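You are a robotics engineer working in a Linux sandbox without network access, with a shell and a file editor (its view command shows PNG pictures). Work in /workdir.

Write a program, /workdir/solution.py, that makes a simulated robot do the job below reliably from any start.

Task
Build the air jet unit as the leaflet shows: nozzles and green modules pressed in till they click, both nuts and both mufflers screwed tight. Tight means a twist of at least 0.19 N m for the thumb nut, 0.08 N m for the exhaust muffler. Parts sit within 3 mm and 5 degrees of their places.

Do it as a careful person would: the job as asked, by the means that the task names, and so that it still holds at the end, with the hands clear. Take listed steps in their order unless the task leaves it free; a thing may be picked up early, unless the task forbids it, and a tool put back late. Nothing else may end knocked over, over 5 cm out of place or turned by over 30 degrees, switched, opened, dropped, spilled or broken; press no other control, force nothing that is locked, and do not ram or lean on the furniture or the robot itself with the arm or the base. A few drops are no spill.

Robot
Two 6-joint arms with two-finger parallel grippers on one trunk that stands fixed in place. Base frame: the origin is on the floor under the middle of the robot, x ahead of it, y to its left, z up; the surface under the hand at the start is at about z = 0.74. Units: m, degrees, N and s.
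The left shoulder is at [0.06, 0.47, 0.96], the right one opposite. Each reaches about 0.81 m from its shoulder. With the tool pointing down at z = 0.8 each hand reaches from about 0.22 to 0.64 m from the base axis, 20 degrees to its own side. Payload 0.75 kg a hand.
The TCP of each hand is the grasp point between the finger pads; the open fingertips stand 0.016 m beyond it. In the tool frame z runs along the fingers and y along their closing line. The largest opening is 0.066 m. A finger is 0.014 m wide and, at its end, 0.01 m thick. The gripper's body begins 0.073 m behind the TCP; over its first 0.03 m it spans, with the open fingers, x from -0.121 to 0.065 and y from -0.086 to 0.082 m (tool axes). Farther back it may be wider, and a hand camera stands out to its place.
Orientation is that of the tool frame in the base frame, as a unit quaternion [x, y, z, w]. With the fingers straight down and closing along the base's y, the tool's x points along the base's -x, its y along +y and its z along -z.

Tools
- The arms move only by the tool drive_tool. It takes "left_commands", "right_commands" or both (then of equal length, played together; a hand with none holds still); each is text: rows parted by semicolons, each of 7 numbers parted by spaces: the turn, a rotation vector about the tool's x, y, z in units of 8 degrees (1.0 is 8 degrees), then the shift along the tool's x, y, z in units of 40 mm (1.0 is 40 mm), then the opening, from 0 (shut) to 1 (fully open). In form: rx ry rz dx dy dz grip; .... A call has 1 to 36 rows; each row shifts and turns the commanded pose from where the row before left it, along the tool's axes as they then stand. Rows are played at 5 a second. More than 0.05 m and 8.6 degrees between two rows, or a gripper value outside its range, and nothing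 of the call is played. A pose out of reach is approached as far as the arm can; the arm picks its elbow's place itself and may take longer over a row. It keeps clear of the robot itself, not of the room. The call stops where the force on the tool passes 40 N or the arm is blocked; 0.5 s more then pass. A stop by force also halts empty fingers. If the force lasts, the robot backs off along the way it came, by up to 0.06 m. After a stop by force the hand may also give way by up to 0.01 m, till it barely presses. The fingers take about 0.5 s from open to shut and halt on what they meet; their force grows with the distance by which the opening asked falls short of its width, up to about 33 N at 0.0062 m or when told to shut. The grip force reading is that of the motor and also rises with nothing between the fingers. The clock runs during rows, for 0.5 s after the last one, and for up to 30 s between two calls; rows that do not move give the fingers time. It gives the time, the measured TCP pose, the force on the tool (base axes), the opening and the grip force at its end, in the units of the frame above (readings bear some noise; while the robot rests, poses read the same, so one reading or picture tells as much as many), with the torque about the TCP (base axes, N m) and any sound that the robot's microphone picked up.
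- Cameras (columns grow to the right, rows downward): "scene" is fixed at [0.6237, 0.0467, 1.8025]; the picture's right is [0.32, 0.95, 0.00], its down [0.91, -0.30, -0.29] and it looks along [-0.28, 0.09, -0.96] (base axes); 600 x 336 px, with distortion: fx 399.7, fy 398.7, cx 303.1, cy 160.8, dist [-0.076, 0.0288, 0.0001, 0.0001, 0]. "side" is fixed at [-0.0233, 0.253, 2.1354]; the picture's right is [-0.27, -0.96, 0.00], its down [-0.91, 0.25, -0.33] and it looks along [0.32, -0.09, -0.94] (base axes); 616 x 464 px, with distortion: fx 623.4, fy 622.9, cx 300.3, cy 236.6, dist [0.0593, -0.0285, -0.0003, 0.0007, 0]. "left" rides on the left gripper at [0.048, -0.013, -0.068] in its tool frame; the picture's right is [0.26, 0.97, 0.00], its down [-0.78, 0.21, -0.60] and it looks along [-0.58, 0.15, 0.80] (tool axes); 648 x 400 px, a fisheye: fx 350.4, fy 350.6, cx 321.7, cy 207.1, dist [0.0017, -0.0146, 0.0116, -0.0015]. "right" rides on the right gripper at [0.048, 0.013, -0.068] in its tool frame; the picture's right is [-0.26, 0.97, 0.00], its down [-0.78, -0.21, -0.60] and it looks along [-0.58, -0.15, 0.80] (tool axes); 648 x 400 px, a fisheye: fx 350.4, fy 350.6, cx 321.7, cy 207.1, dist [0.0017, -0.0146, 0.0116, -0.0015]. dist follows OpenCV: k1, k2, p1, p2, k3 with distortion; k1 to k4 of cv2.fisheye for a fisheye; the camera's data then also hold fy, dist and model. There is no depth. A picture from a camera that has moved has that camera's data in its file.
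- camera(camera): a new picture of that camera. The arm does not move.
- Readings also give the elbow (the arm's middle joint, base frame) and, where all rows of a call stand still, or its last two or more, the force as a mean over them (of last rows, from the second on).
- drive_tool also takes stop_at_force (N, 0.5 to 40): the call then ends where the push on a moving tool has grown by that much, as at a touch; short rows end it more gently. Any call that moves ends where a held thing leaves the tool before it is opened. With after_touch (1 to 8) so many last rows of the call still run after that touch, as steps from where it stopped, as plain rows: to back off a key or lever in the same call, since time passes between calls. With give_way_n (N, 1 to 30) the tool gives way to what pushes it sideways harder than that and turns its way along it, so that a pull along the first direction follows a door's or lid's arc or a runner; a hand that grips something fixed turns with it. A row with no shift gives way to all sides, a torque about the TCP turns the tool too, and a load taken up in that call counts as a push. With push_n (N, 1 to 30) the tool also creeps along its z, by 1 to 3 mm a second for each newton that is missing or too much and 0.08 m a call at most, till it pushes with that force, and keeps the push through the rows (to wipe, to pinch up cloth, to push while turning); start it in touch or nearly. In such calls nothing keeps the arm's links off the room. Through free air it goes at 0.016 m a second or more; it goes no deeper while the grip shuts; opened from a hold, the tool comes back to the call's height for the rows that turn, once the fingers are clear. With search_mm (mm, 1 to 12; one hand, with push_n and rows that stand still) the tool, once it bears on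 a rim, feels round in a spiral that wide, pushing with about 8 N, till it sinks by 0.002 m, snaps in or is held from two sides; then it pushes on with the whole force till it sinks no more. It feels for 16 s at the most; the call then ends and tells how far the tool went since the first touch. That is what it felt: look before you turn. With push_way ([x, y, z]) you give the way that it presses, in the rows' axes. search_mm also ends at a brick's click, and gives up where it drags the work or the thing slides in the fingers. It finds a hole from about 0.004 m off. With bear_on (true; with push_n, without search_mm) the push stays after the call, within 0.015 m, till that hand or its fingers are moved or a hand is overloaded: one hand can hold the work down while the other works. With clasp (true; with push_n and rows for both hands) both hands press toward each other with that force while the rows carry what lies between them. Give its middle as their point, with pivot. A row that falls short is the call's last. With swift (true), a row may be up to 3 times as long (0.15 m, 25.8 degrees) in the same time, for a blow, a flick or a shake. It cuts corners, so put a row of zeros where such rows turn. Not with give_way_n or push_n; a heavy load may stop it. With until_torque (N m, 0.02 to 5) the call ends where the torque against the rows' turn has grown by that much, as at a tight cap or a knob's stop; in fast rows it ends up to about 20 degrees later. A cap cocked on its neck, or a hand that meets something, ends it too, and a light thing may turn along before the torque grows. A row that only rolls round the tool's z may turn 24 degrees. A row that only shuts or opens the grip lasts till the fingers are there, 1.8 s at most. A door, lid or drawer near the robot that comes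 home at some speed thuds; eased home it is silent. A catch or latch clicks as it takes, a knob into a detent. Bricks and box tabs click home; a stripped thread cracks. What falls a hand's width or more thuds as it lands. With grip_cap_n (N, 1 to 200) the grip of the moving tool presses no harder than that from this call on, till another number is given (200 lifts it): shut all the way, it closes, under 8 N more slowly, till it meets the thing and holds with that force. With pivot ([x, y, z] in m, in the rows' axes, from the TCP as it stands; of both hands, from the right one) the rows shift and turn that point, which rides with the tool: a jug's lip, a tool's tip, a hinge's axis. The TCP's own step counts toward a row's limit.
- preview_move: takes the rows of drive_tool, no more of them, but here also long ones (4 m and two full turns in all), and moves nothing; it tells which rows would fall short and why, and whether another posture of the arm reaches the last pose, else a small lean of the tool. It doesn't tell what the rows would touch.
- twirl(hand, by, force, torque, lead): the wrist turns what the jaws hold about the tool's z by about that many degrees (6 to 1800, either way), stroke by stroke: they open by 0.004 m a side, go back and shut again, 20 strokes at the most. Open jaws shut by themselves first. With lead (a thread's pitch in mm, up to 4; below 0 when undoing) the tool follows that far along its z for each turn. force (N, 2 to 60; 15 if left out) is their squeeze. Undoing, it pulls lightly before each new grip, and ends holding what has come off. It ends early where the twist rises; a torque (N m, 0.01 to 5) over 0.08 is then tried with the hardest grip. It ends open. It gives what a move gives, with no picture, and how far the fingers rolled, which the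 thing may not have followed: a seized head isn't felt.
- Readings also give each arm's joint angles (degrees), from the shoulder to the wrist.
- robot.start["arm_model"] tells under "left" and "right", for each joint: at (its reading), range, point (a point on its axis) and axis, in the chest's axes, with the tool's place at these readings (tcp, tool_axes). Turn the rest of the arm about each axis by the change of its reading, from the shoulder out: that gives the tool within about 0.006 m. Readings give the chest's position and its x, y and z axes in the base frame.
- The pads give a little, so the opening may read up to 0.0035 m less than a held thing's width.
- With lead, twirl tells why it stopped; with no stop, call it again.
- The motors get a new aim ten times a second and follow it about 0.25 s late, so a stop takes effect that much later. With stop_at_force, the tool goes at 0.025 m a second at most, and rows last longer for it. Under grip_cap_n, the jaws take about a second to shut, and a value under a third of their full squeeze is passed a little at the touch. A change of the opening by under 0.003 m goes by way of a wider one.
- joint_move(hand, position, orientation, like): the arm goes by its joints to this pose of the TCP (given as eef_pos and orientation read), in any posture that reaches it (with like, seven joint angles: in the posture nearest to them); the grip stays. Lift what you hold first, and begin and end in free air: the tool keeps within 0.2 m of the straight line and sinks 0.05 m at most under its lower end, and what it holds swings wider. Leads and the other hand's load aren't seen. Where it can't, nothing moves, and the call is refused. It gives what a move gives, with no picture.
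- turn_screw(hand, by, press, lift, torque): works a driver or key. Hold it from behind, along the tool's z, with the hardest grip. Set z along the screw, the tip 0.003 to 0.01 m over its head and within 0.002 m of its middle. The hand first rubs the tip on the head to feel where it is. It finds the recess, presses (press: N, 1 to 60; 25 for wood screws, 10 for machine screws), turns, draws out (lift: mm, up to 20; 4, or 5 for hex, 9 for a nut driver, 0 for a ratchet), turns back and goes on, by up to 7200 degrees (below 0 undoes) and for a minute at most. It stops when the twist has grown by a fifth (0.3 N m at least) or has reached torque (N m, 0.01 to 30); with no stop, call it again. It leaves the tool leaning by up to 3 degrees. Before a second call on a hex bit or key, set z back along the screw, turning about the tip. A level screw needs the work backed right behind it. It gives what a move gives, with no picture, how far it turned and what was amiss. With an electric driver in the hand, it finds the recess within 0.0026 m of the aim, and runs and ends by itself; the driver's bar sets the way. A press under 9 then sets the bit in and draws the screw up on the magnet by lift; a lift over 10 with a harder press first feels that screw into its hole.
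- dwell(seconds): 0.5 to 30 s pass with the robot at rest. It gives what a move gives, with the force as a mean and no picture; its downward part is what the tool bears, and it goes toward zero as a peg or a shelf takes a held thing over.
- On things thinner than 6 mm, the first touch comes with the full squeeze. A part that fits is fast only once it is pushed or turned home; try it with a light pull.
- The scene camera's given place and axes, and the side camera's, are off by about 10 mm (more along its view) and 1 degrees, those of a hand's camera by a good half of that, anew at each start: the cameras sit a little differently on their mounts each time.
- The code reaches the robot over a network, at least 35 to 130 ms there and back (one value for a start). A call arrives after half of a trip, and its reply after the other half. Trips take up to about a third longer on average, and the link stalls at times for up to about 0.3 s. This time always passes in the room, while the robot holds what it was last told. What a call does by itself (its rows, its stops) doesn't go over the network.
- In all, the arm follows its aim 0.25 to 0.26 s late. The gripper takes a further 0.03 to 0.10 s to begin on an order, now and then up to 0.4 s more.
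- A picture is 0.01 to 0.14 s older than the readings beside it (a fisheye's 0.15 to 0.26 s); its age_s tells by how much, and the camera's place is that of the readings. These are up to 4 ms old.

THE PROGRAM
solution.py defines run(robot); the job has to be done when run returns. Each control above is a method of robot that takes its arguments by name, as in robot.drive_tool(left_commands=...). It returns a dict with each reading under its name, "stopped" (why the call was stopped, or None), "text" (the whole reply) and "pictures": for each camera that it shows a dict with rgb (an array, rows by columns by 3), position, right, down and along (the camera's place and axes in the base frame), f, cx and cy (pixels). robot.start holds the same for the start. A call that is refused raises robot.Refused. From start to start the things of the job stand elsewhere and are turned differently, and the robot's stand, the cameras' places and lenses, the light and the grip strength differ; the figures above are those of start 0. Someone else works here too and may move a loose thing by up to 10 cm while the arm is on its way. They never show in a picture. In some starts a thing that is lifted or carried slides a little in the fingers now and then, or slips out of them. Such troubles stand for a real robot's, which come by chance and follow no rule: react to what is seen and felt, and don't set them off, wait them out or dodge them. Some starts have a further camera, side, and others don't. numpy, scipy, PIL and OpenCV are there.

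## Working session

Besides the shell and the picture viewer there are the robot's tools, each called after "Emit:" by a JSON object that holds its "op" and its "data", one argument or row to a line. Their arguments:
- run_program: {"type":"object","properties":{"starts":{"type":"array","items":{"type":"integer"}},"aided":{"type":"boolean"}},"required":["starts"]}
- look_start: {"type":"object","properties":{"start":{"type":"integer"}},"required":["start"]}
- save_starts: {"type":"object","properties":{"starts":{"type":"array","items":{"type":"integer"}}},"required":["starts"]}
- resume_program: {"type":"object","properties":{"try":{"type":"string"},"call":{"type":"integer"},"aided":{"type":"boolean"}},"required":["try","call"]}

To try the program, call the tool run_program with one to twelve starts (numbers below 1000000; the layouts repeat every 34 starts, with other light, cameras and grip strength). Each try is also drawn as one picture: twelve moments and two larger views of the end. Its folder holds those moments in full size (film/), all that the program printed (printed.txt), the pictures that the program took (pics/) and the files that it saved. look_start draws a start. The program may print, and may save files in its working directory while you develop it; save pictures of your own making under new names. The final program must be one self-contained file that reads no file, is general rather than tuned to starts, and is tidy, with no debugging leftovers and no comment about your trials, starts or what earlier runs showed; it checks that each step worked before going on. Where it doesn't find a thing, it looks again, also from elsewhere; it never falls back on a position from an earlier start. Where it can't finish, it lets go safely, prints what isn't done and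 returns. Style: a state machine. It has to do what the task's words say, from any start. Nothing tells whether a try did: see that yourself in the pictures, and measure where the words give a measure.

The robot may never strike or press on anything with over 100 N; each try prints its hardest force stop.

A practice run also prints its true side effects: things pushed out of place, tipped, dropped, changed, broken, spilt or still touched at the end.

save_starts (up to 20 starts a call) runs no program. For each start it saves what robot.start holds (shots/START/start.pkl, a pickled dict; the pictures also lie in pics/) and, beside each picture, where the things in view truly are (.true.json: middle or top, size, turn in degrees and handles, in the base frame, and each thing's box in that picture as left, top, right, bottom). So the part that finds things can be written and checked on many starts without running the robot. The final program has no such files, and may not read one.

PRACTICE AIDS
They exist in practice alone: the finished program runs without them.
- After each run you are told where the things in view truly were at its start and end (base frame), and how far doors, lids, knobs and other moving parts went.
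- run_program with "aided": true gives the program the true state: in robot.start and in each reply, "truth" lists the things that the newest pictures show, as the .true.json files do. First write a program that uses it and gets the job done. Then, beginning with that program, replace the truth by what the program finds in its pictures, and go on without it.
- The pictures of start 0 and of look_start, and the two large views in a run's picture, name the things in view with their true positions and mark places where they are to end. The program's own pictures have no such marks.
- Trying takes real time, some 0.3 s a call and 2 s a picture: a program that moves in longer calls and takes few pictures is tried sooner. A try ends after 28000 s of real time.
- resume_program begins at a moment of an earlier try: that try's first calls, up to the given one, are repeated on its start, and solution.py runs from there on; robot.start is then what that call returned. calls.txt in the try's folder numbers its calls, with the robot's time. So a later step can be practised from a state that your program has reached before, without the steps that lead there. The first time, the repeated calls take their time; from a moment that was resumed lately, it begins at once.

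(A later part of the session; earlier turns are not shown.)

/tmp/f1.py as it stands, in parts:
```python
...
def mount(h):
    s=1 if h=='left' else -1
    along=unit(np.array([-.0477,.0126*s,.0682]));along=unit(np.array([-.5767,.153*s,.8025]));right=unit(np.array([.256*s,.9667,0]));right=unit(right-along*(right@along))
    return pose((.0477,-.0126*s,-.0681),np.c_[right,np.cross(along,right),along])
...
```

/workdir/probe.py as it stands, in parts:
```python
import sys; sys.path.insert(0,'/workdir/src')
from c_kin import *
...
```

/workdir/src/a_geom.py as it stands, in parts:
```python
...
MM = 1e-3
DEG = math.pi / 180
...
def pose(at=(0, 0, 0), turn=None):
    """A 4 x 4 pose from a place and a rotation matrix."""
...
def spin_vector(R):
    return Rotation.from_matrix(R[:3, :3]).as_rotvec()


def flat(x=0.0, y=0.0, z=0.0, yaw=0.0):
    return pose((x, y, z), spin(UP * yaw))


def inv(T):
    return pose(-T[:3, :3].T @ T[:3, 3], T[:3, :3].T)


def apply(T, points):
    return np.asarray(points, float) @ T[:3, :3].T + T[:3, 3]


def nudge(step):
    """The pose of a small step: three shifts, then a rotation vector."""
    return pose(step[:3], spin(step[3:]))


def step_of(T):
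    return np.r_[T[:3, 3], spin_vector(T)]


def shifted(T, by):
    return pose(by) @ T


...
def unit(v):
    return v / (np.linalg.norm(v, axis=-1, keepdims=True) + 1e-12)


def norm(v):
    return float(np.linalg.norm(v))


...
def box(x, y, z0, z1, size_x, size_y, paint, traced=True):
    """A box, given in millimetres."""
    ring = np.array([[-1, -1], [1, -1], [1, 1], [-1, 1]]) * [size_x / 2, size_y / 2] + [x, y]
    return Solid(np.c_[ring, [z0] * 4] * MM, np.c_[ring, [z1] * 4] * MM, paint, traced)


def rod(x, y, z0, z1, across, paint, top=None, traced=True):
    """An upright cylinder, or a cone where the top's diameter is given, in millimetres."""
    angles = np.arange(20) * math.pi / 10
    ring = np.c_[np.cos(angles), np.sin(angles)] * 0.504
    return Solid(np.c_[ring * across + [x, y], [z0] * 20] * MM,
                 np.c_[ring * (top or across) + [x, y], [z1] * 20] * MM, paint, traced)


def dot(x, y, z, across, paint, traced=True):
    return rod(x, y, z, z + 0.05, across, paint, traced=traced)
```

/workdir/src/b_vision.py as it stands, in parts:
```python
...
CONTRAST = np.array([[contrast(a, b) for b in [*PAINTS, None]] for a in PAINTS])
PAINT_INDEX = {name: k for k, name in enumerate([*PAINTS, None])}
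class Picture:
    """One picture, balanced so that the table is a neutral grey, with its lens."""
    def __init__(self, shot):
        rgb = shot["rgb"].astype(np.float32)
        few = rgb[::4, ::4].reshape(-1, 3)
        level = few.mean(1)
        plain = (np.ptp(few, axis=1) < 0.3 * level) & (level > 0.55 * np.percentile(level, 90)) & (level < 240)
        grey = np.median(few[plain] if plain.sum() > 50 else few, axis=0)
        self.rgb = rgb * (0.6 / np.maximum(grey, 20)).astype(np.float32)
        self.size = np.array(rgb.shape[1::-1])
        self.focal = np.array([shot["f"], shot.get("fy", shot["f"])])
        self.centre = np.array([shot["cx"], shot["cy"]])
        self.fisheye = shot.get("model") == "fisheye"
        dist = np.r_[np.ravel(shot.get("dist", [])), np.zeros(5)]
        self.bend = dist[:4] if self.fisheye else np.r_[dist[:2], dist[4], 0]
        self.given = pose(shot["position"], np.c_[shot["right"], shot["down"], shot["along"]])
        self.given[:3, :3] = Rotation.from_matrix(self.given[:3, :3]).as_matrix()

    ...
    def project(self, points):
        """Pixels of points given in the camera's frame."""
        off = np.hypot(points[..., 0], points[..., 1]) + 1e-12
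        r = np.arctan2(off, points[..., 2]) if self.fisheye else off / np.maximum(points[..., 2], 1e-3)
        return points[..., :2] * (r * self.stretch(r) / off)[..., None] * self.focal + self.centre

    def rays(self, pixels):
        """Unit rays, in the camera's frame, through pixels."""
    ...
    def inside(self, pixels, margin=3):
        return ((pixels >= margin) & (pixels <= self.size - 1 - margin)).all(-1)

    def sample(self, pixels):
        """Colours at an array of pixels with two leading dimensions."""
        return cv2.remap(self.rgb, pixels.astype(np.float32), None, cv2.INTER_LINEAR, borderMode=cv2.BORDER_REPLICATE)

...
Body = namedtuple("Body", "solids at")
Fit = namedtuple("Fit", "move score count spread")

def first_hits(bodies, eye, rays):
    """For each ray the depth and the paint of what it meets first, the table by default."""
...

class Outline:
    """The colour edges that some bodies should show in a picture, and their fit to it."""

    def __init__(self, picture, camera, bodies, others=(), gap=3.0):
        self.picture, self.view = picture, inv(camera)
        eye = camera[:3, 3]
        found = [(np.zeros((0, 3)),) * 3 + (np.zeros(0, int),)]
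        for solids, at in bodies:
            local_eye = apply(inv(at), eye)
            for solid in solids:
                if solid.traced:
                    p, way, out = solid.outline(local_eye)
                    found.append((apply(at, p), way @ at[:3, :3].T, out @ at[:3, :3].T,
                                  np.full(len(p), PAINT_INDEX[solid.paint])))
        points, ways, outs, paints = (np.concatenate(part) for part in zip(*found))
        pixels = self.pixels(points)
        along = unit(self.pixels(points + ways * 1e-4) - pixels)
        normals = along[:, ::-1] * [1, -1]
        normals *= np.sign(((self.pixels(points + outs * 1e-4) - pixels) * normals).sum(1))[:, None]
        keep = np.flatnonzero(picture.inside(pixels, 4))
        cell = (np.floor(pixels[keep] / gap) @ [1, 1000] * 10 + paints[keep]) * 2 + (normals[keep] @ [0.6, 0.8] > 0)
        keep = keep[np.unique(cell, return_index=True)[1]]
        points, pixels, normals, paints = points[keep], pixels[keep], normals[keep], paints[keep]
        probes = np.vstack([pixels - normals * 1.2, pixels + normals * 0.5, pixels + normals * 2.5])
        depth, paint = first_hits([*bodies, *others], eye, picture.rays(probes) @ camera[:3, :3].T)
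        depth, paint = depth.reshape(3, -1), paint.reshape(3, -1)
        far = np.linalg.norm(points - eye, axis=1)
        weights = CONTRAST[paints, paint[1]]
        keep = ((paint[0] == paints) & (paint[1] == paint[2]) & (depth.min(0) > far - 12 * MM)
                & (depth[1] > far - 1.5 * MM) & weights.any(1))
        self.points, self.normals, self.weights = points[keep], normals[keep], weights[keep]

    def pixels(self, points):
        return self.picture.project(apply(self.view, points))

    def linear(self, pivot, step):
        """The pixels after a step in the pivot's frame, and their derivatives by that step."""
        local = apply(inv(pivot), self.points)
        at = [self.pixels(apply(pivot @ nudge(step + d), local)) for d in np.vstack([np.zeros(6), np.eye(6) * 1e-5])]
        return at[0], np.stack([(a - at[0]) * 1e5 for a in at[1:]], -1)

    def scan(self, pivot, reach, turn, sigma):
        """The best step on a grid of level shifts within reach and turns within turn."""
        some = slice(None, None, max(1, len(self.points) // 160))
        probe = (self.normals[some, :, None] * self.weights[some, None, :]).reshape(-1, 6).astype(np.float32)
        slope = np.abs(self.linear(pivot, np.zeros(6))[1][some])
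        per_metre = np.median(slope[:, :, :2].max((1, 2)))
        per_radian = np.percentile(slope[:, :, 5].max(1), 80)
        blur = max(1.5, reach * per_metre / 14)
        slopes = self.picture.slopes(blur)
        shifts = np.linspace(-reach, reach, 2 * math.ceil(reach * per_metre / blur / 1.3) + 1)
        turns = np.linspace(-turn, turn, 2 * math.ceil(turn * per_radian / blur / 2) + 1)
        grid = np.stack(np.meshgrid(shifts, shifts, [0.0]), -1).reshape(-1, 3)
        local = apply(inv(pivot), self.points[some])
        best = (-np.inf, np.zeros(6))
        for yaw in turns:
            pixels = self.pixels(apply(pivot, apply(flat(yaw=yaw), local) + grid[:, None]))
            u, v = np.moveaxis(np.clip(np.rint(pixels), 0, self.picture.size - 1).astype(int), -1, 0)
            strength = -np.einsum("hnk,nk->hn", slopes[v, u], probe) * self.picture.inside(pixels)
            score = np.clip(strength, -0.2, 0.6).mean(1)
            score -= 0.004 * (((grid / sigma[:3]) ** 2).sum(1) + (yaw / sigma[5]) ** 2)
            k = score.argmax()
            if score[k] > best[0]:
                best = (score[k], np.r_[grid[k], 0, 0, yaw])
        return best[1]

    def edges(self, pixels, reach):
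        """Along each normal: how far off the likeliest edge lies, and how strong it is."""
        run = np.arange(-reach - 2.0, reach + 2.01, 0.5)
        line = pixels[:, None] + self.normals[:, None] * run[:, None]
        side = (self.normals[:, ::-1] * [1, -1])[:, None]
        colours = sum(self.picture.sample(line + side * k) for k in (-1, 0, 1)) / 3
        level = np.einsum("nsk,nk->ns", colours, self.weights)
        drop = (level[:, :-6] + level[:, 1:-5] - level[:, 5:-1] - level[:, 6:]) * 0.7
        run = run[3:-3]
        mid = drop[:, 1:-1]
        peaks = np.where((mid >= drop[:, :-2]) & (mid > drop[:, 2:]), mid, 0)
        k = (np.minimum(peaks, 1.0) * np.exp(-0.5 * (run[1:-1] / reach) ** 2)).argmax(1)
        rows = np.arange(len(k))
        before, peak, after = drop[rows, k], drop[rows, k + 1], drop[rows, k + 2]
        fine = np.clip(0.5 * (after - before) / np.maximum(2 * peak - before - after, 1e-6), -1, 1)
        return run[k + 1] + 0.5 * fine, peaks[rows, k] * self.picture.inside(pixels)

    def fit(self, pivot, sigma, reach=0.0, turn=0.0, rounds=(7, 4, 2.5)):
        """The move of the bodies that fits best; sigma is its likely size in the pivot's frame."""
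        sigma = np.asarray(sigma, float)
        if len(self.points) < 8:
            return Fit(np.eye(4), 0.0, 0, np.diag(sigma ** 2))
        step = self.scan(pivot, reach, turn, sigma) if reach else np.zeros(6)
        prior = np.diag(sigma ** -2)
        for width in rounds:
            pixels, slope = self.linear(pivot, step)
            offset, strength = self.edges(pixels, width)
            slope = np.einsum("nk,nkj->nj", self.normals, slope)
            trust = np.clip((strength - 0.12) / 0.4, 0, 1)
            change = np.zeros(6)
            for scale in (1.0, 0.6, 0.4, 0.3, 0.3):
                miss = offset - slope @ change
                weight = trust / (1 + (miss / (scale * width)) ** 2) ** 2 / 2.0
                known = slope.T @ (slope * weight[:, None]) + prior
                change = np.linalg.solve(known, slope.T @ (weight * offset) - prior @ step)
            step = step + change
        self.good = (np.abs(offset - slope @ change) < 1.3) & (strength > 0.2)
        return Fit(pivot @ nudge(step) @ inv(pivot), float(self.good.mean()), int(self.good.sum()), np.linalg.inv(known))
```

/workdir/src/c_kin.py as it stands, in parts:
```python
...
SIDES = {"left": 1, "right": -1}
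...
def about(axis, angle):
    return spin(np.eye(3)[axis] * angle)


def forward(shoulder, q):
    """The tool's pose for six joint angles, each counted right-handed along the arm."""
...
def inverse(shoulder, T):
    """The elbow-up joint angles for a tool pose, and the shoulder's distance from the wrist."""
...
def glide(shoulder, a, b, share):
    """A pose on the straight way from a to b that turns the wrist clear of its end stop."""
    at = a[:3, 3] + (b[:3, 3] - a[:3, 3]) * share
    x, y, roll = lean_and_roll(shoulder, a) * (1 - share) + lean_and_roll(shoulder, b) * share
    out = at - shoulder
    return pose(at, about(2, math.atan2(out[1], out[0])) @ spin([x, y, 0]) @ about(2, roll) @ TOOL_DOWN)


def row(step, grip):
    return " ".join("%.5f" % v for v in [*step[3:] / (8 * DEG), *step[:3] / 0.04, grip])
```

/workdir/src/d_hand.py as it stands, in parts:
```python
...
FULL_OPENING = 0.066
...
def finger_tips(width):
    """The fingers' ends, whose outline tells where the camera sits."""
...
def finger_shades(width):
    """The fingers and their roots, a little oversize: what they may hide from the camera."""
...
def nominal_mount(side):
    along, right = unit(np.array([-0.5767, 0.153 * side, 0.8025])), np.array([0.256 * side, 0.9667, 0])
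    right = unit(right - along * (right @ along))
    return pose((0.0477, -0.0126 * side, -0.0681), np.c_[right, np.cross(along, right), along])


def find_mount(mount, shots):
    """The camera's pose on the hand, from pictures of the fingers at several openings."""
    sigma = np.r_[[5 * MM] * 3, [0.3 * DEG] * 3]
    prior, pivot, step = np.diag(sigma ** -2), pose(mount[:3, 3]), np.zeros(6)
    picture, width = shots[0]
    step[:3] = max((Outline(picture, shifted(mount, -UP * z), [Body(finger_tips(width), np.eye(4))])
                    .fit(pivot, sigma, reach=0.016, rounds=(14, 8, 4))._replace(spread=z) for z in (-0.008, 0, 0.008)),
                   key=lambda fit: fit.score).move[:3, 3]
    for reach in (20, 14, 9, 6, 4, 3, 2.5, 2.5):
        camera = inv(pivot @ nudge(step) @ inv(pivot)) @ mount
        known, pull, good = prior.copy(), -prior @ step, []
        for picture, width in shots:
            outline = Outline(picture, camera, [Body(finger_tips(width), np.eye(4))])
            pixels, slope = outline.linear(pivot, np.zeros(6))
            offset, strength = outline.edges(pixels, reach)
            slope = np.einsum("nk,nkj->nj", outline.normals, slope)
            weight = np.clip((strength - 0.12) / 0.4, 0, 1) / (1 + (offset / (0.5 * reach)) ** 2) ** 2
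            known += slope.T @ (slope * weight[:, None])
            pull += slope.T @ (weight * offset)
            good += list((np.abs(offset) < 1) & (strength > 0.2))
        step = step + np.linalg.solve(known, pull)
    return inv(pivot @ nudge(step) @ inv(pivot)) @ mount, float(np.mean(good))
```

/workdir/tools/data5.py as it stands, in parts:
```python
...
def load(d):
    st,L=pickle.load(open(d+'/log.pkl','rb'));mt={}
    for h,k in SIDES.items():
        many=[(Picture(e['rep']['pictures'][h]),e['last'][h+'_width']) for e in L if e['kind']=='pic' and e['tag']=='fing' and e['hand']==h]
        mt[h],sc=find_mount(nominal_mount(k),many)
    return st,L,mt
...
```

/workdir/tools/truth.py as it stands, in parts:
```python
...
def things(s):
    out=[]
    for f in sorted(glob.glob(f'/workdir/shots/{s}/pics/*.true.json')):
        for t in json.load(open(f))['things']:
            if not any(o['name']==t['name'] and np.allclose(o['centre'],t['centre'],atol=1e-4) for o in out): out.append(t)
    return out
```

```bash
cd /workdir && python3 - <<'E'
import re
s=open('src/b_vision.py').read()
a=s.index('class Outline:')
s=s[:a]+'''class Outline:
    """The colour edges that some bodies should show in a picture, once moved by a step about a pivot."""

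    def __init__(self, picture, camera, bodies, others, pivot, step, gap=3.0):
        self.picture, self.pivot = picture, inv(camera) @ pivot
        move = pivot @ nudge(step) @ inv(pivot)
        bodies = [Body(solids, move @ at) for solids, at in bodies]
        eye = camera[:3, 3]
        found = [(np.zeros((0, 3)),) * 3 + (np.zeros(0, int),)]
        for solids, at in bodies:
            local_eye = apply(inv(at), eye)
            for solid in solids:
                if solid.traced:
                    p, way, out = solid.outline(local_eye)
                    found.append((apply(at, p), way @ at[:3, :3].T, out @ at[:3, :3].T,
                                  np.full(len(p), PAINT_INDEX[solid.paint])))
        points, ways, outs, paints = (np.concatenate(part) for part in zip(*found))
        pixels, ahead, outside = (picture.project(apply(inv(camera), points + d * 1e-4)) for d in (0, ways, outs))
        normals = unit(ahead - pixels)[:, ::-1] * [1, -1]
        normals *= np.sign(((outside - pixels) * normals).sum(1))[:, None]
        keep = np.flatnonzero(picture.inside(pixels, 4))
        cell = (np.floor(pixels[keep] / gap) @ [1, 1000] * 10 + paints[keep]) * 2 + (normals[keep] @ [0.6, 0.8] > 0)
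        keep = keep[np.unique(cell, return_index=True)[1]]
        points, pixels, normals, paints = points[keep], pixels[keep], normals[keep], paints[keep]
        probes = np.vstack([pixels - normals * 1.2, pixels + normals * 0.5, pixels + normals * 2.5])
        depth, paint = first_hits([*bodies, *others], eye, picture.rays(probes) @ camera[:3, :3].T)
        depth, paint = depth.reshape(3, -1), paint.reshape(3, -1)
        far = np.linalg.norm(points - eye, axis=1)
        weights = CONTRAST[paints, paint[1]]
        keep = ((paint[0] == paints) & (paint[1] == paint[2]) & (depth.min(0) > far - 12 * MM)
                & (depth[1] > far - 1.5 * MM) & weights.any(1))
        self.points = apply(inv(move @ pivot), points[keep])
        self.normals, self.weights = normals[keep], weights[keep]

    def pixels(self, step):
        return self.picture.project(apply(self.pivot @ nudge(step), self.points))

    def linear(self, step):
        """The pixels after a step, and their derivatives by that step."""
        at = [self.pixels(step + d) for d in np.vstack([np.zeros(6), np.eye(6) * 1e-5])]
        return at[0], np.stack([(a - at[0]) * 1e5 for a in at[1:]], -1)

    def scan(self, step, spread):
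        """The best step on a grid of those shifts along x and y and turns about z that the spread allows."""
        some = slice(None, None, max(1, len(self.points) // 160))
        probe = (self.normals[some, :, None] * self.weights[some, None, :]).reshape(-1, 6).astype(np.float32)
        slope = np.abs(self.linear(step)[1][some])
        sigma = np.sqrt(np.diag(spread))
        reach, turn = 2.5 * sigma[:2].max(), 2.5 * sigma[5]
        per_metre = np.median(slope[:, :, :2].max((1, 2)))
        per_radian = np.percentile(slope[:, :, 5].max(1), 80)
        if max(reach * per_metre, turn * per_radian) < 6:
            return step
        blur = max(1.5, reach * per_metre / 16)
        slopes = self.picture.slopes(blur)
        shifts = np.linspace(-reach, reach, 2 * math.ceil(reach * per_metre / blur / 1.3) + 1)
        turns = np.linspace(-turn, turn, 2 * min(10, int(turn * per_radian / blur / 2 + 0.5)) + 1)
        grid = np.stack(np.meshgrid(shifts, shifts, [0.0]), -1).reshape(-1, 3)
        best = (-np.inf, step)
        for yaw in turns - turns.mean():
            turned = step + [0, 0, 0, 0, 0, yaw]
            pixels = self.picture.project(apply(self.pivot, apply(nudge(turned), self.points[some]) + grid[:, None]))
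            u, v = np.moveaxis(np.clip(np.rint(pixels), 0, self.picture.size - 1).astype(int), -1, 0)
            strength = -np.einsum("hnk,nk->hn", slopes[v, u], probe) * self.picture.inside(pixels)
            score = np.clip(strength, -0.2, 0.6).mean(1)
            score -= 0.004 * (((grid / sigma[:3]) ** 2).sum(1) + (yaw / sigma[5]) ** 2)
            k = score.argmax()
            if score[k] > best[0]:
                best = (score[k], turned + np.r_[grid[k], 0, 0, 0])
        return best[1]

    def edges(self, step, reach):
        """Along each normal: how far off the likeliest edge lies, how strong it is, and how a step moves it."""
        pixels, slope = self.linear(step)
        run = np.arange(-reach - 2.0, reach + 2.01, 0.5)
        line = pixels[:, None] + self.normals[:, None] * run[:, None]
        side = (self.normals[:, ::-1] * [1, -1])[:, None]
        colours = sum(self.picture.sample(line + side * k) for k in (-1, 0, 1)) / 3
        level = np.einsum("nsk,nk->ns", colours, self.weights)
        drop = (level[:, :-6] + level[:, 1:-5] - level[:, 5:-1] - level[:, 6:]) * 0.7
        run = run[3:-3]
        mid = drop[:, 1:-1]
        peaks = np.where((mid >= drop[:, :-2]) & (mid > drop[:, 2:]), mid, 0)
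        k = (np.minimum(peaks, 1.0) * np.exp(-0.5 * (run[1:-1] / reach) ** 2)).argmax(1)
        rows = np.arange(len(k))
        before, peak, after = drop[rows, k], drop[rows, k + 1], drop[rows, k + 2]
        fine = np.clip(0.5 * (after - before) / np.maximum(2 * peak - before - after, 1e-6), -1, 1)
        strength = peaks[rows, k] * self.picture.inside(pixels)
        return run[k + 1] + 0.5 * fine, strength, np.einsum("nk,nkj->nj", self.normals, slope)


def match(picture, camera, bodies, others, pivot, spread, start=np.zeros(6), search=True):
    """The step about the pivot that lays the bodies best on the picture; spread is its covariance beforehand."""
    step, prior = np.array(start, float), np.linalg.inv(spread)
    traced_at = None
    for reach in (0, 8, 5, 3, 2.5) if search else (5, 3, 2.5):
        if traced_at is None or np.abs(outline.pixels(step) - outline.pixels(traced_at)).max() > 6:
            outline, traced_at = Outline(picture, camera, bodies, others, pivot, step), step
        if len(outline.points) < 8:
            return Fit(step, spread, 0.0, 0)
        if not reach:
            step = outline.scan(step, spread)
            continue
        offset, strength, slope = outline.edges(step, reach)
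        trust = np.clip((strength - 0.12) / 0.4, 0, 1)
        change = np.zeros(6)
        for scale in (1.0, 0.6, 0.4, 0.3, 0.3):
            weight = trust / (1 + ((offset - slope @ change) / (scale * reach)) ** 2) ** 2 / 2
            known = slope.T @ (slope * weight[:, None]) + prior
            change = np.linalg.solve(known, slope.T @ (weight * offset) - prior @ step)
        step = step + change
    good = (np.abs(offset - slope @ change) < 1.3) & (strength > 0.2)
    picture.marks.append((outline.pixels(step), good))  # DEV
    return Fit(step, np.linalg.inv(known), float(good.mean()), int(good.sum()))


def spread_of(shift, turn):
    """A step's covariance from its likely shifts (mm) and turns (degrees), one or three of each."""
    return np.diag(np.r_[np.broadcast_to(shift, 3) * MM, np.broadcast_to(turn, 3) * DEG] ** 2)
'''
s=s.replace('Fit = namedtuple("Fit", "move score count spread")','Fit = namedtuple("Fit", "step spread score count")')
s=s.replace('''        self.size = np.array(rgb.shape[1::-1])
''','''        self.size = np.array(rgb.shape[1::-1])
        self.marks = []  # DEV
''')
open('src/b_vision.py','w').write(s)
s=open('src/d_hand.py').read()
a=s.index('def find_mount')
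s=s[:a]+'''def find_mount(mount, shots):
    """The camera's pose on the hand, from pictures of the fingers at several openings."""
    spread, pivot = spread_of(5, 0.3), pose(mount[:3, 3])
    prior = np.linalg.inv(spread)
    views = [(picture, mount, [Body(finger_tips(width), np.eye(4))], (), pivot) for picture, width in shots]
    guesses = [match(*view, spread, start=[0, 0, z, 0, 0, 0]) for view in views[:3] for z in (-0.008, 0, 0.008)]
    step = max(guesses, key=lambda fit: fit.score * fit.count).step
    for reach in (14, 9, 6, 4, 3, 2.5, 2.5):
        offset, strength, slope = (np.concatenate(part) for part in
                                   zip(*(Outline(*view, step).edges(step, reach) for view in views)))
        weight = np.clip((strength - 0.12) / 0.4, 0, 1) / (1 + (offset / (0.5 * reach)) ** 2) ** 2
        step = step + np.linalg.solve(prior + slope.T @ (slope * weight[:, None]), slope.T @ (weight * offset) - prior @ step)
    return inv(pivot @ nudge(step) @ inv(pivot)) @ mount, float(np.mean((np.abs(offset) < 1) & (strength > 0.2)))
'''
open('src/d_hand.py','w').write(s)
E
cat > src/e_parts.py <<'E'
from d_hand import *


# -------------------------------------------------------------- the parts

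TABLE = 0.74
PITCHES = (-63, -21, 21, 63)

# A part's frame lies in the middle of its foot. hold is where the TCP takes it (mm),
# widths are those across its x and y (mm), turns tell after how many degrees it looks the same.
Kind = namedtuple("Kind", "name solids hold widths turns")

NOZZLE = Kind("nozzle", [rod(0, 0, 0, 10, 8, "orange"), rod(0, 0, 10, 26, 14, "orange"),
                         rod(0, 0, 26, 39, 14, "orange", top=6.2), dot(0, 0, 39, 2.6, "dark")], (0, 0, 29), (14, 14), 0)
VALVE = Kind("valve", [box(0, 12, 0, 23.2, 23.9, 36, "blue"), box(0, -18, 0, 31.5, 23.4, 24, "dark"),
                       dot(0, -18.3, 33, 6.2, "red")], (0, 8, 22), (24, None), 360)
BAR = Kind("bar", [box(0, 0, 0, 10, 236, 18, "red"), dot(-105, 0, 10, 7.3, "dark"), dot(105, 0, 10, 7.3, "dark")],
           (0, 0, 18), (None, 18), 180)
NUT = Kind("nut", [rod(0, 0, 0, 6, 14, "brass"), rod(0, 0, 6, 16, 26, "brass"), dot(0, 0, 16, 7, "dark")],
           (0, 0, 21), (26, 26), 0)
MODULE = Kind("module", [box(0, 0, 0, 8, 12, 20, None, traced=False), box(0, 0, 8, 35.3, 19.1, 27.2, "green"),
                         dot(0, 0, 36, 3.6, "brass")], (0, 0, 32), (20, 28), 180)
MUFFLER = Kind("muffler", [rod(0, 0, 0, 7, 9.6, None, traced=False), rod(0, 0, 7, 11.6, 17.8, "dark"),
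                           rod(0, 0, 11.6, 37, 17, "white")], (0, 0, 33), (17, 17), 0)

MANIFOLD = Kind("manifold", [
    box(0, 0, 0, 22, 270, 150, "grey", traced=False), box(0, -53, 22, 30.1, 163.8, 33.9, "dark"),
    *(rod(x, 62, 22, 31.2, 14.5, "brass") for x in PITCHES), *(rod(x, 62, 31.2, 32.8, 13.7, "dark") for x in PITCHES),
    *(rod(x, -45, 22, 29.3, 17.6, "brass") for x in (-116, 116)), *(dot(x, -45, 29.3, 10, "dark") for x in (-116, 116)),
    *(rod(x, 18, 22, 67, 6, None, traced=False) for x in (-105, 105))], None, None, 360)
TRAY = Kind("tray", [box(-5, 0, 0, 14, 150, 180, "grey", traced=False)], None, None, 360)


def spot(x, y, z, yaw=0):
    return flat(x * MM, y * MM, z * MM, yaw * DEG)


# Where the parts stand in the tray, and where they are to end on the manifold, in the leaflet's order.
TRAY_SEATS = [*((NOZZLE, spot(0, y, 4)) for y in (-69, -23, 23, 69)),
              *((MODULE, spot(-55, y, 6, 90)) for y in (-69, -23, 23, 69)),
              *((MUFFLER, spot(50, y, 7)) for y in (-46, 46))]
UNIT_SEATS = [*((NOZZLE, spot(x, 62, 23)) for x in PITCHES), *((VALVE, spot(x, 6, 22)) for x in PITCHES),
              (BAR, spot(0, 18, 46)), *((NUT, spot(x, 18, 56)) for x in (-105, 105)),
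              *((MODULE, spot(x, -53, 22)) for x in PITCHES), *((MUFFLER, spot(x, -45, 22.3)) for x in (-116, 116))]
E
cat > src/f_world.py <<'E'
from e_parts import *


# ------------------------------------------------------ what is known of the bench

Rider = namedtuple("Rider", "kind at")
WANDER = 0.12 * DEG


class Belief:
    """A Kalman filter over the arms' joint errors and the places of the things."""

    def __init__(self):
        self.mean, self.spread = np.zeros(0), np.zeros((0, 0))

    def add(self, mean, sigma):
        index = np.arange(len(mean)) + len(self.mean)
        self.mean = np.r_[self.mean, mean]
        self.spread = np.pad(self.spread, (0, len(mean)))
        self.loosen(index, sigma)
        return index

    def loosen(self, index, sigma):
        self.spread[index, index] += np.square(sigma)

    def fade(self, index, keep, sigma):
        """Lets some states forget all but a share of what they were."""
        self.mean[index] *= keep
        self.spread[index] *= keep
        self.spread[:, index] *= keep
        self.loosen(index, sigma * math.sqrt(1 - keep ** 2))

    def forecast(self, measure, index, noise):
        """For a step that is a function of the states at index: its covariance, and the filter's gain."""
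        slope = np.zeros((6, len(self.mean)))
        for k in index:
            changed = self.mean.copy()
            changed[k] += 1e-5
            slope[:, k] = measure(changed) * 1e5
        spread = slope @ self.spread @ slope.T + noise
        return spread, self.spread @ slope.T @ np.linalg.inv(spread)

    def learn(self, spread, gain, fit):
        self.mean = self.mean + gain @ fit.step
        self.spread = self.spread - gain @ (spread - fit.spread) @ gain.T
        self.spread = (self.spread + self.spread.T) / 2


class Thing:
    """Something that rests on the table, with the parts that ride on it."""

    def __init__(self, belief, kind, at, shift, turn, riders=()):
        self.belief, self.kind, self.riders = belief, kind, list(riders)
        self.rest = pose((0, 0, at[2, 3]), at[:3, :3])
        self.index = belief.add([at[0, 3], at[1, 3], 0], [shift, shift, turn])

    def at(self, mean=None):
        x, y, yaw = (self.belief.mean if mean is None else mean)[self.index]
        return flat(x, y, 0, yaw) @ self.rest

    def bodies(self):
        at = self.at()
        return [Body(self.kind.solids, at)] + [Body(rider.kind.solids, at @ rider.at) for rider in self.riders]

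    def loosen(self, shift, turn):
        self.belief.loosen(self.index, [shift, shift, turn])
E
cat > src/g_arm.py <<'E'
from f_world import *


# ---------------------------------------------------------------- an arm

LAG_MIDDLE = np.array([0.0, -0.2, 0.1, 0.0, 0.0, 0.0]) * DEG
LAG_HALF = np.array([0.3, 0.65, 0.6, 0.25, 0.35, 0.4]) * DEG
JOINT_ERROR = np.array([2.0, 1.5, 1.5, 2.5, 3.0, 3.0]) * DEG
STILL = np.zeros(6)


class Arm:
    """One arm, driven by true poses: it allows for the joints' errors and for their friction."""

    def __init__(self, robot, belief, name):
        self.robot, self.belief, self.name, self.side = robot, belief, name, SIDES[name]
        start = robot.start
        self.shoulder = np.array(start["chest position"]) + np.array([0.06, 0.47 * self.side, 0]) @ start["chest axes"]
        self.errors = belief.add(STILL, JOINT_ERROR)
        self.wander = belief.add(STILL, [WANDER] * 6)
        self.joints, self.load, self.grip = None, None, 1.0
        self.note(start)
        self.aim, self.way = self.read, np.zeros(6)
        self.mount = nominal_mount(self.side)
        self.given_mount = inv(self.read) @ Picture(start["pictures"][name]).given

    def note(self, reply):
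        """Takes in the readings of a reply."""
        self.reply = reply
        self.read = pose(reply[self.name + "_eef_pos"], Rotation.from_quat(reply[self.name + "_orientation"]).as_matrix())
        self.width = reply[self.name + "_width"]
        self.force = np.array(reply[self.name + "_contact_force"])
        joints = inverse(self.shoulder, self.read)[0]
        if self.joints is not None:
            self.belief.fade(self.wander, math.exp(-0.05 - norm(joints - self.joints) / (15 * DEG)), WANDER)
        self.joints = joints
        return reply

    def offsets(self, mean=None):
        mean = self.belief.mean if mean is None else mean
        return mean[self.errors] + mean[self.wander]

    def tool(self, mean=None):
        """Where the tool truly is."""
        return forward(self.shoulder, self.joints + self.offsets(mean))

    def camera(self, mean=None):
        return self.tool(mean) @ self.mount

    def shoot(self):
        picture = Picture(self.robot.camera(camera=self.name)["pictures"][self.name])
        self.joints = inverse(self.shoulder, picture.given @ inv(self.given_mount))[0]
        return picture

    def drive(self, steps, **options):
        """Plays steps of the commanded pose, at the present opening."""
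        for k in range(0, len(steps), 36):
            rows = ";".join(row(step, self.grip) for step in steps[k:k + 36])
            reply = self.note(self.robot.drive_tool(**{self.name + "_commands": rows}, **options))
            for step in steps[k:k + 36]:
                self.aim = self.aim @ nudge(step)
            if reply["stopped"] or "out of reach" in reply["text"]:
                log(self.name, "STOP", reply["stopped"], extra(reply))  # DEV
                self.aim = self.read
                return False
        return True

    def steps(self, start, end, stride):
        count = 1
        while True:
            way = [start] + [glide(self.shoulder, start, end, (k + 1) / count) for k in range(count)]
            steps = [step_of(inv(a) @ b) for a, b in zip(way, way[1:])]
            size = max(max(norm(step[:3]) / stride, norm(step[3:]) / (8.2 * DEG)) for step in steps)
            if size <= 1:
                return steps
            count = max(count + 1, int(count * size))

    def go(self, *targets, stride=0.035, rest=0, **options):
        """Moves the tool through true poses."""
        aim, joints, steps = self.aim, self.joints, []
        for target in targets:
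            wanted = inverse(self.shoulder, target)[0] - self.offsets()
            self.way = np.where(np.abs(wanted - joints) > 0.15 * DEG, np.sign(wanted - joints), self.way)
            end = forward(self.shoulder, wanted + LAG_MIDDLE + LAG_HALF * self.way * 0.8)
            steps += self.steps(aim, end, stride)
            aim, joints = end, wanted
        return self.drive(steps + [STILL] * rest, **options)

    def miss(self, target, point=(0, 0, 0)):
        """How far a point of the tool, and the tool's attitude, are from a target, in the base frame."""
        tool = self.tool()
        return np.r_[apply(target, point) - apply(tool, point), spin_vector(target @ inv(tool))]

    def settle(self, target, point=(0, 0, 0), within=(0.6, 1.0, 0.7), tries=8):
        """Creeps to a true pose till the miss is within so many mm sideways, mm upward and degrees."""
        for _ in range(tries):
            miss = self.miss(target, point)
            if norm(miss[:2]) < within[0] * MM and abs(miss[2]) < within[1] * MM and norm(miss[3:]) < within[2] * DEG:
                return True
            short = inverse(self.shoulder, target)[0] - self.offsets() - self.joints
            short[np.abs(short) < 0.04 * DEG] = 0
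            way = np.where(short != 0, np.sign(short), self.way)
            aim = inverse(self.shoulder, self.aim)[0] + short + (way - self.way) * LAG_HALF * 0.5
            self.way = way
            before = self.joints  # DEV
            if not self.drive(self.steps(self.aim, forward(self.shoulder, aim), 0.02)):
                return False
            DATA.append((self.name, short, before, self.joints, inverse(self.shoulder, self.aim)[0], miss))  # DEV
        return False

    def open_to(self, width, rest=0, **options):
        self.grip = float(np.clip(width / FULL_OPENING, 0, 1))
        self.drive([STILL] * (1 + rest), **options)

    def shades(self):
        """The bodies on this hand that hide others from its camera."""
        tool = self.tool()
        return [Body(finger_shades(self.width), tool)] + ([Body(self.load.kind.solids, tool @ self.load.at)] if self.load else [])
E
cat > src/_dev.py <<'E'
import pickle, time
import numpy as np, cv2
DATA = []
def log(*a):
    print(*[np.round(x, 2) if isinstance(x, (np.ndarray, float, np.floating)) else x for x in a], flush=True)
def extra(reply):
    return ' | '.join(l for l in reply['text'].split('\n') if l and not l.startswith(('left_', 'right_', 'chest', 't:', 'left joints', 'right joints', 'truth')))
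COUNT = [0]
def overlay(picture, tag, scale=1.0):
    im = np.clip(picture.rgb[..., ::-1] * 255, 0, 255).astype(np.uint8)
    if scale != 1: im = cv2.resize(im, None, fx=scale, fy=scale, interpolation=cv2.INTER_CUBIC)
    im = np.ascontiguousarray(im)
    for pixels, good in picture.marks:
        for u, k in zip(pixels, good):
            cv2.circle(im, tuple(int(v) for v in ((u + .5) * scale - .5) * 16), 12, (0, 255, 0) if k else (255, 0, 255), -1, cv2.LINE_AA, 4)
    COUNT[0] += 1
    if tag: cv2.imwrite('o%03d_%s.jpg' % (COUNT[0], tag), im, [1, 90])
    return im
E
sed -i '1s/^/from _dev import *  # DEV\n/' src/a_geom.py; head -3 src/a_geom.py
```

```text
from _dev import *  # DEV
import math
from collections import namedtuple
```

```bash
cd /workdir && cat > src/h_sight.py <<'E'
from g_arm import *


# ------------------------------------------------------------------ seeing

Load = namedtuple("Load", "kind at spread")


def observe(arm, picture, thing, others=(), least=0.55):
    """Lays a thing on a hand camera's picture, and learns from the fit if it is good."""
    camera, at = arm.camera(), thing.at()
    pivot = pose(at[:3, 3] * [1, 1, 0] + UP * (TABLE + 0.02))

    def measure(mean):
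        return step_of(inv(pivot) @ camera @ inv(arm.camera(mean)) @ thing.at(mean) @ inv(at) @ pivot)

    spread, gain = arm.belief.forecast(measure, [*arm.errors, *arm.wander, *thing.index], spread_of(0.2, 0.15))
    fit = match(picture, camera, thing.bodies(), [*arm.shades(), *others], pivot, spread)
    log("   obs", arm.name, thing.kind.name, fit.score, fit.count, fit.step[:3] / MM, fit.step[3:] / DEG)  # DEV
    if fit.score >= least and fit.count >= 25:
        arm.belief.learn(spread, gain, fit)
        return True
    return False


def observe_load(arm, picture, others=()):
    """Lays the held part on a hand camera's picture, and corrects its place in the fingers."""
    kind, at, spread = arm.load
    tool = arm.tool()
    fit = match(picture, tool @ arm.mount, [Body(kind.solids, tool @ at)],
                [Body(finger_shades(arm.width), tool), *others], tool, spread)
    log("   load", kind.name, fit.score, fit.count, fit.step[:3] / MM, fit.step[3:] / DEG, np.sqrt(np.diag(fit.spread)) / np.repeat([MM, DEG], 3))  # DEV
    if fit.score >= 0.55 and fit.count >= 15:
        arm.load = Load(kind, nudge(fit.step) @ at, spread)
        return True
    return False
E
cat > exp.py <<'E'
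import sys; sys.path.insert(0,'/workdir/src')
from h_sight import *
def down(p,yaw,pitch=0.0): return pose(p,about(2,yaw)@TOOL_DOWN@about(1,pitch))
def radial(arm,p,roll=0,pitch=0):
    o=np.array(p)-arm.shoulder; return down(p,math.atan2(o[1],o[0])+roll*DEG,pitch*DEG)
class X:
    def __init__(s,robot):
        s.r=robot;s.b=Belief();s.L=Arm(robot,s.b,'left');s.R=Arm(robot,s.b,'right')
        tr=robot.start['truth'];get=lambda n:[t for t in tr if t['name']==n]
        m=get('valve manifold')[0];s.M=Thing(s.b,MANIFOLD,flat(*m['centre'][:2],TABLE,m['yaw']*DEG),3*MM,1*DEG)
        nz=get('air nozzle');c=np.mean([t['centre'] for t in nz],0)
        s.T=Thing(s.b,TRAY,flat(c[0],c[1],TABLE,(nz[0]['yaw']-180)*DEG),3*MM,1*DEG,[Rider(*x) for x in TRAY_SEATS])
        s.loose=[Thing(s.b,k,flat(*t['centre'][:2],TABLE,t['yaw']*DEG),3*MM,2*DEG) for n,k in (('solenoid valve',VALVE),('clamp bar',BAR),('thumb nut',NUT)) for t in get(n)]
    def calibrate(s,arm,thing,pts):
        shots=[]
        for p,g in zip(pts,(1,.7,.4,.15,1,1,1)):
            arm.grip=g;arm.go(p,rest=3);pic=arm.shoot();shots.append((pic,arm.width,arm.joints))
        arm.mount,sc=find_mount(arm.mount,[x[:2] for x in shots]);log('mount',arm.name,sc,step_of(inv(nominal_mount(arm.side))@arm.mount)/np.repeat([MM,DEG],3))
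        P=s.b.spread.copy()
        for k in range(2):
            s.b.spread=P.copy()
            for pic,w,j in shots:
                pic.marks=[];arm.joints,arm.width=j,w;s.b.fade(arm.wander,0,WANDER)
                observe(arm,pic,thing,least=.4)
                if k: overlay(pic,'cal')
            log('offsets',arm.offsets()/DEG)
    def look(s,arm,*things,tag='look'):
        pic=arm.shoot();ok=True
        for t in things:
            t.loosen(.3*MM,.1*DEG);ok&=observe(arm,pic,t,[b for o in (s.M,s.T) if o is not t for b in o.bodies()])
        if arm.load: observe_load(arm,pic,s.M.bodies()+s.T.bodies())
        overlay(pic,tag);return ok
    def say(s,arm,tag):
        r=arm.reply;log(tag,'t',r['t'],'tool',arm.tool()[:3,3]*1000,'F',arm.force,'w',arm.width*1000,'ff',r[arm.name+'_finger_force'],'stop',r['stopped'],extra(r))
    def yaw_for(s,arm,pairs,yaws):
        def cost(y): return max(abs(inverse(arm.shoulder,p@down((0,0,.03),y))[0][5]) for p in pairs)
        return min(yaws,key=cost)
    def pick(s,arm,thing,rider,yaw,across):
        kind=rider.kind if rider else thing.kind
        part=lambda:thing.at()@(rider.at if rider else np.eye(4))
        G=down(np.array(kind.hold)*MM,yaw)
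        arm.grip=min(1,(across+16)*MM/FULL_OPENING)
        arm.go(shifted(arm.tool(),UP*max(0,.87-arm.tool()[2,3])),shifted(part()@G,UP*.07),shifted(part()@G,UP*.035),rest=2);s.look(arm,thing,tag='hover')
        arm.go(shifted(part()@G,UP*.003),stride=.02);ok=arm.settle(part()@G,within=(1,1,1));log('settled',ok,arm.miss(part()@G)[:3]*1000)
        arm.drive([STILL]);s.look(arm,thing,tag='around');ok=arm.settle(part()@G,within=(.8,1,1));log('settled',ok,arm.miss(part()@G)[:3]*1000)
        arm.open_to(0);s.say(arm,'shut')
        at=inv(arm.tool())@part();at[1,3]-=apply(at,np.array(kind.hold)*MM)[1]
        arm.load=Load(kind,at,spread_of((1.5,.4,1.5),(1,2,1)))
        if rider: thing.riders=[r for r in thing.riders if r is not rider]
        arm.go(shifted(arm.tool(),UP*.02),stride=.01);arm.go(shifted(arm.tool(),UP*.05),rest=2);s.say(arm,'lifted');s.look(arm,tag='held')
    def hover(s,arm,seat,rim):
        want=lambda h:shifted(s.M.at()@seat,UP*(rim+h)*MM)@inv(arm.load.at)
        arm.go(shifted(arm.tool(),UP*max(0,.87-arm.tool()[2,3])),want(45),want(10),rest=2);s.look(arm,s.M,tag='over')
        for k in range(2):
            arm.go(want(4)) if not k else None
            ok=arm.settle(want(3),arm.load.at[:3,3]);log('settled',ok,arm.miss(want(3),arm.load.at[:3,3])/np.repeat([MM,DEG],3))
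            arm.drive([STILL]);s.look(arm,s.M,tag='near');s.where(arm,seat)
    def where(s,arm,seat): log('  part in seat',step_of(inv(s.M.at()@seat)@arm.tool()@arm.load.at)/np.repeat([MM,DEG],3))
    def push(s,arm,seat,rows=3,**kw):
        arm.drive([STILL]*rows,**kw);s.say(arm,'push %s'%kw);s.where(arm,seat)
    def release(s,arm,seat,across):
        arm.aim=arm.read
        arm.open_to((across+8)*MM,rest=1);s.say(arm,'open')
        s.M.riders.append(Rider(arm.load.kind,seat));arm.load=None
        arm.go(shifted(arm.tool(),UP*.04),stride=.015,rest=2);s.say(arm,'up');s.look(arm,s.M,tag='done')
    def start_left(s):
        L=s.L;M=s.M.at()
        s.R.go(radial(s.R,[.3,-.4,1.0]))
        c=M[:3,3]
        s.calibrate(L,s.M,[radial(L,[c[0]+x,c[1]+y,z],r,p) for x,y,z,r,p in((0,0,.93,0,0),(.03,.05,.88,60,0),(0,-.03,.88,-60,0),(0,0,.9,0,-20),(0,0,.87,120,0))])
E
cat > solution.py <<'E'
import sys; sys.path.insert(0,'/workdir')
from exp import *
def run(robot):
    s=X(robot);L=s.L;s.start_left()
    near=lambda k:min((r for r in s.T.riders if r.kind is k),key=lambda r:norm((s.T.at()@r.at)[:3,3]-L.shoulder))
    for kind,seat,across,rim in((NOZZLE,UNIT_SEATS[1][1],14,10),(MODULE,UNIT_SEATS[12][1],20,8)):
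        r=near(kind);yaw=s.yaw_for(L,[s.T.at()@r.at,s.M.at()@seat],[90*DEG,-90*DEG])
        s.pick(L,s.T,r,yaw,across);s.hover(L,seat,rim)
        log(robot.preview_move(left_commands='0 0 0 0 0 0 0')['text'])
        s.push(L,seat,push_n=6);s.look(L,s.M,tag='touch');s.where(L,seat)
        s.push(L,seat,push_n=20,search_mm=3);s.look(L,s.M,tag='pushed');s.where(L,seat)
        s.push(L,seat,push_n=30,rows=8);s.look(L,s.M,tag='pushed');s.where(L,seat)
        s.release(L,seat,across)
    pickle.dump(DATA,open('data.pkl','wb'))
E
cat > /tmp/t.py <<'E'
import sys; sys.path.insert(0,'/workdir')
from exp import *
st,Lg=pickle.load(open('runs/005_start7/log.pkl','rb'))
class R: start=st
s=X(R);arm=s.L
many=[(Picture(e['rep']['pictures']['left']),e['last']['left_width']) for e in Lg if e['kind']=='pic' and e['tag']=='fing' and e['hand']=='left']
t=time.time();arm.mount,sc=find_mount(arm.mount,many);print(sc,time.time()-t)
for e in Lg:
    if e['kind']=='pic' and e['tag']=='man':
        arm.note(e['last']);pic=Picture(e['rep']['pictures']['left']);arm.joints = inverse(arm.shoulder, pic.given @ inv(arm.given_mount))[0]
        observe(arm,pic,s.M,least=.4)
print(arm.offsets()/DEG,time.time()-t)
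E
python3 /tmp/t.py
```

```text
0.9805510534846029 0.8314168453216553
   obs left manifold 0.92 405 [ 1.98 -1.34  0.25] [-0.46 -0.05  1.73]
   obs left manifold 0.92 330 [-0.8  -0.03 -0.12] [-0.02  0.22  0.2 ]
   obs left manifold 0.99 173 [ 0.8  -0.78  0.65] [-0.44 -0.06  0.32]
   obs left manifold 1.0 238 [-1.54  0.49  0.05] [ 0.23 -0.06 -0.22]
   obs left manifold 0.95 313 [0.67 0.1  0.04] [-0.1  -0.23 -0.26]
   obs left manifold 0.94 431 [-0.58  0.59  0.02] [ 0.14  0.03 -0.08]
   obs left manifold 0.99 359 [-0.02  0.65 -0.31] [-0.02  0.1   0.04]
   obs left manifold 0.99 278 [-0.75 -0.75  0.62] [-0.05  0.   -0.18]
   obs left manifold 0.97 360 [-0.84 -1.55 -0.22] [-0.41  0.19 -0.1 ]
   obs left manifold 1.0 358 [-0.56 -0.25 -0.06] [ 0.2  -0.02 -0.2 ]
   obs left manifold 0.99 432 [-0.86  0.22 -0.09] [0.07 0.3  0.01]
   obs left manifold 0.97 137 [ 2.36 -1.5   0.47] [-0.15 -0.31 -0.36]
   obs left manifold 0.9 237 [-0.07 -0.01 -0.33] [0.01 0.08 0.08]
   obs left manifold 0.91 411 [-0.12  0.33 -0.3 ] [ 0.15  0.03 -0.11]
   obs left manifold 0.8 200 [-0.04  0.32 -0.17] [ 0.06  0.01 -0.1 ]
   obs left manifold 0.97 206 [ 0.48 -0.17  0.3 ] [-0.19  0.04  0.4 ]
   obs left manifold 0.99 252 [-0.   -0.99 -0.16] [-0.29  0.05 -0.03]
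   obs left manifold 0.98 284 [ 0.17 -1.56  0.33] [-0.31  0.01 -0.08]
   obs left manifold 0.94 270 [-1.21  0.58 -0.43] [ 0.24  0.01 -0.44]
   obs left manifold 0.95 301 [-0.54 -0.35 -0.47] [-0.09  0.12  0.25]
   obs left manifold 0.96 161 [ 1.9  -1.9   1.13] [-0.29 -0.21  0.22]
   obs left manifold 0.94 304 [-0.19 -0.3  -0.01] [-0.01  0.   -0.02]
[-0.20012657  0.06011894 -0.19204233  0.5758758   0.58999262  0.79561509] 2.0188868045806885
```

Emit:
{"op": "run_program", "data": {
  "starts": [2],
  "aided": true
}}

```text
start 2: the program ran to its end; ended at 130 s after 105 calls; force stops 0; side effects: none; picture: runs/007_start2/film.png
truly, at the start (base frame, m): valve manifold middle [0.443, 0.278, 0.773], turned 164.0 degrees; solenoid valve middle [0.254, 0.305, 0.756], turned -16.0 degrees; solenoid valve middle [0.27, 0.462, 0.756], turned 111.0 degrees; solenoid valve middle [0.5, 0.497, 0.756], turned -12.0 degrees; solenoid valve middle [0.344, 0.44, 0.756], turned -158.0 degrees; clamp bar middle [0.429, 0.629, 0.745], turned -140.0 degrees; driver module middle [0.309, 0.033, 0.764], turned -89.0 degrees; air nozzle middle [0.364, 0.034, 0.763], turned -179.0 degrees; driver module middle [0.31, -0.013, 0.764], turned -89.0 degrees; air nozzle middle [0.365, -0.012, 0.763], turned -179.0 degrees; driver module middle [0.311, -0.059, 0.764], turned -89.0 degrees; air nozzle middle [0.366, -0.058, 0.763], turned -179.0 degrees; driver module middle [0.312, -0.105, 0.764], turned -89.0 degrees; air nozzle middle [0.367, -0.104, 0.763], turned -179.0 degrees; thumb nut middle [0.423, 0.44, 0.748], turned -129.0 degrees; exhaust muffler middle [0.415, 0.012, 0.765], turned -179.0 degrees
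truly, at the end (base frame, m): valve manifold middle [0.443, 0.278, 0.773], turned 164.0 degrees; solenoid valve middle [0.254, 0.305, 0.756], turned -16.0 degrees; solenoid valve middle [0.27, 0.462, 0.756], turned 111.0 degrees; solenoid valve middle [0.5, 0.497, 0.756], turned -12.0 degrees; solenoid valve middle [0.344, 0.44, 0.756], turned -158.0 degrees; clamp bar middle [0.429, 0.629, 0.745], turned -140.0 degrees; driver module middle [0.478, 0.325, 0.78], turned -16.0 degrees; air nozzle middle [0.411, 0.163, 0.747], turned -147.0 degrees; driver module middle [0.303, -0.002, 0.764], turned -86.0 degrees; air nozzle middle [0.362, 0.001, 0.765], turned -168.0 degrees; driver module middle [0.306, -0.048, 0.764], turned -87.0 degrees; air nozzle middle [0.361, -0.045, 0.763], turned -177.0 degrees; driver module middle [0.309, -0.095, 0.764], turned -87.0 degrees; air nozzle middle [0.364, -0.092, 0.763], turned -177.0 degrees; thumb nut middle [0.423, 0.44, 0.748], turned -129.0 degrees; exhaust muffler middle [0.385, 0.026, 0.763], turned -72.0 degrees
0.06  0.04 -0.01]
   load module 0.99 81 [ 0.01 -0.02 -0.04] [0.1  0.02 0.06] [0.27 0.12 0.31 0.47 0.56 0.51]
  part in seat [ 2.7   0.49 11.2   0.05 -0.13 -0.38]
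settled True [ 0.1   0.18 -0.46 -0.    0.   -0.01]
   obs left manifold 0.99 360 [-0.21 -0.02  0.04] [ 0.05 -0.02 -0.01]
   load module 1.0 82 [ 0.04 -0.01 -0.05] [ 0.09 -0.02  0.04] [0.26 0.12 0.31 0.47 0.55 0.51]
  part in seat [ 0.36  0.16 11.71 -0.    0.04  0.02]
every row is in reach
push {'push_n': 6} t 121.5 tool [485.4  322.3  800.59] F [-0.9  0.9  7.1] w 18.8 ff 28.1 stop None 
  part in seat [-0.32  0.53  6.69 -0.09  0.31  0.02]
   obs left manifold 0.99 359 [ 0.02  0.11 -0.17] [ 0.03 -0.04 -0.  ]
   load module 1.0 81 [-0.02  0.02  0.03] [-0.03 -0.04  0.05] [0.27 0.12 0.31 0.47 0.56 0.52]
  part in seat [-0.09  0.35  6.83 -0.04  0.25 -0.06]
left STOP stopped in row 3 (left hand): it sank and bears again, or is held from two sides; the commanded pose is now the measured one the left tool went since the first touch: [-0.0002, -0.0001, -0.0059] | heard: snap | stopped in row 3 (left hand): it sank and bears again, or is held from two sides; the commanded pose is now the measured one
push {'push_n': 20, 'search_mm': 3} t 124.8 tool [485.11 322.05 794.21] F [ 0.9 -1.4  3.1] w 18.8 ff 29.0 stop stopped in row 3 (left hand): it sank and bears again, or is held from two sides; the commanded pose is now the measured one the left tool went since the first touch: [-0.0002, -0.0001, -0.0059] | heard: snap | stopped in row 3 (left hand): it sank and bears again, or is held from two sides; the commanded pose is now the measured one
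  part in seat [-0.25  0.98  0.28  0.13  0.54 -0.1 ]
   obs left manifold 0.99 351 [-0.26  0.09 -0.12] [ 0.05  0.   -0.01]
   load module 0.99 80 [-0.06  0.02  0.06] [-0.17  0.02  0.07] [0.27 0.12 0.31 0.47 0.56 0.52]
  part in seat [ 0.02  0.45  0.73  0.03  0.38 -0.14]
push {'push_n': 30} t 127.1 tool [485.89 322.08 794.04] F [-15.7   5.9  32.7] w 18.8 ff 28.7 stop None 
  part in seat [-1.22  0.62  0.05  0.12  0.86 -0.19]
   obs left manifold 0.99 351 [ 0.48  0.06 -0.31] [ 0.   -0.02 -0.04]
   load module 0.99 80 [ 0.    0.02 -0.12] [-0.35 -0.11  0.06] [0.27 0.12 0.31 0.49 0.56 0.53]
  part in seat [-0.41  0.44  0.48 -0.02  0.52 -0.19]
open t 128.7 tool [485.51 321.77 786.5 ] F [-7.7  2.4 19.7] w 29.7 ff 4.7 stop None 
up t 130.3 tool [482.81 321.38 804.12] F [-0.1  0.  -2.2] w 28.0 ff 0.1 stop None 
   obs left manifold 0.94 448 [-0.99 -0.15 -0.24] [-0.02 -0.24 -0.03]
```

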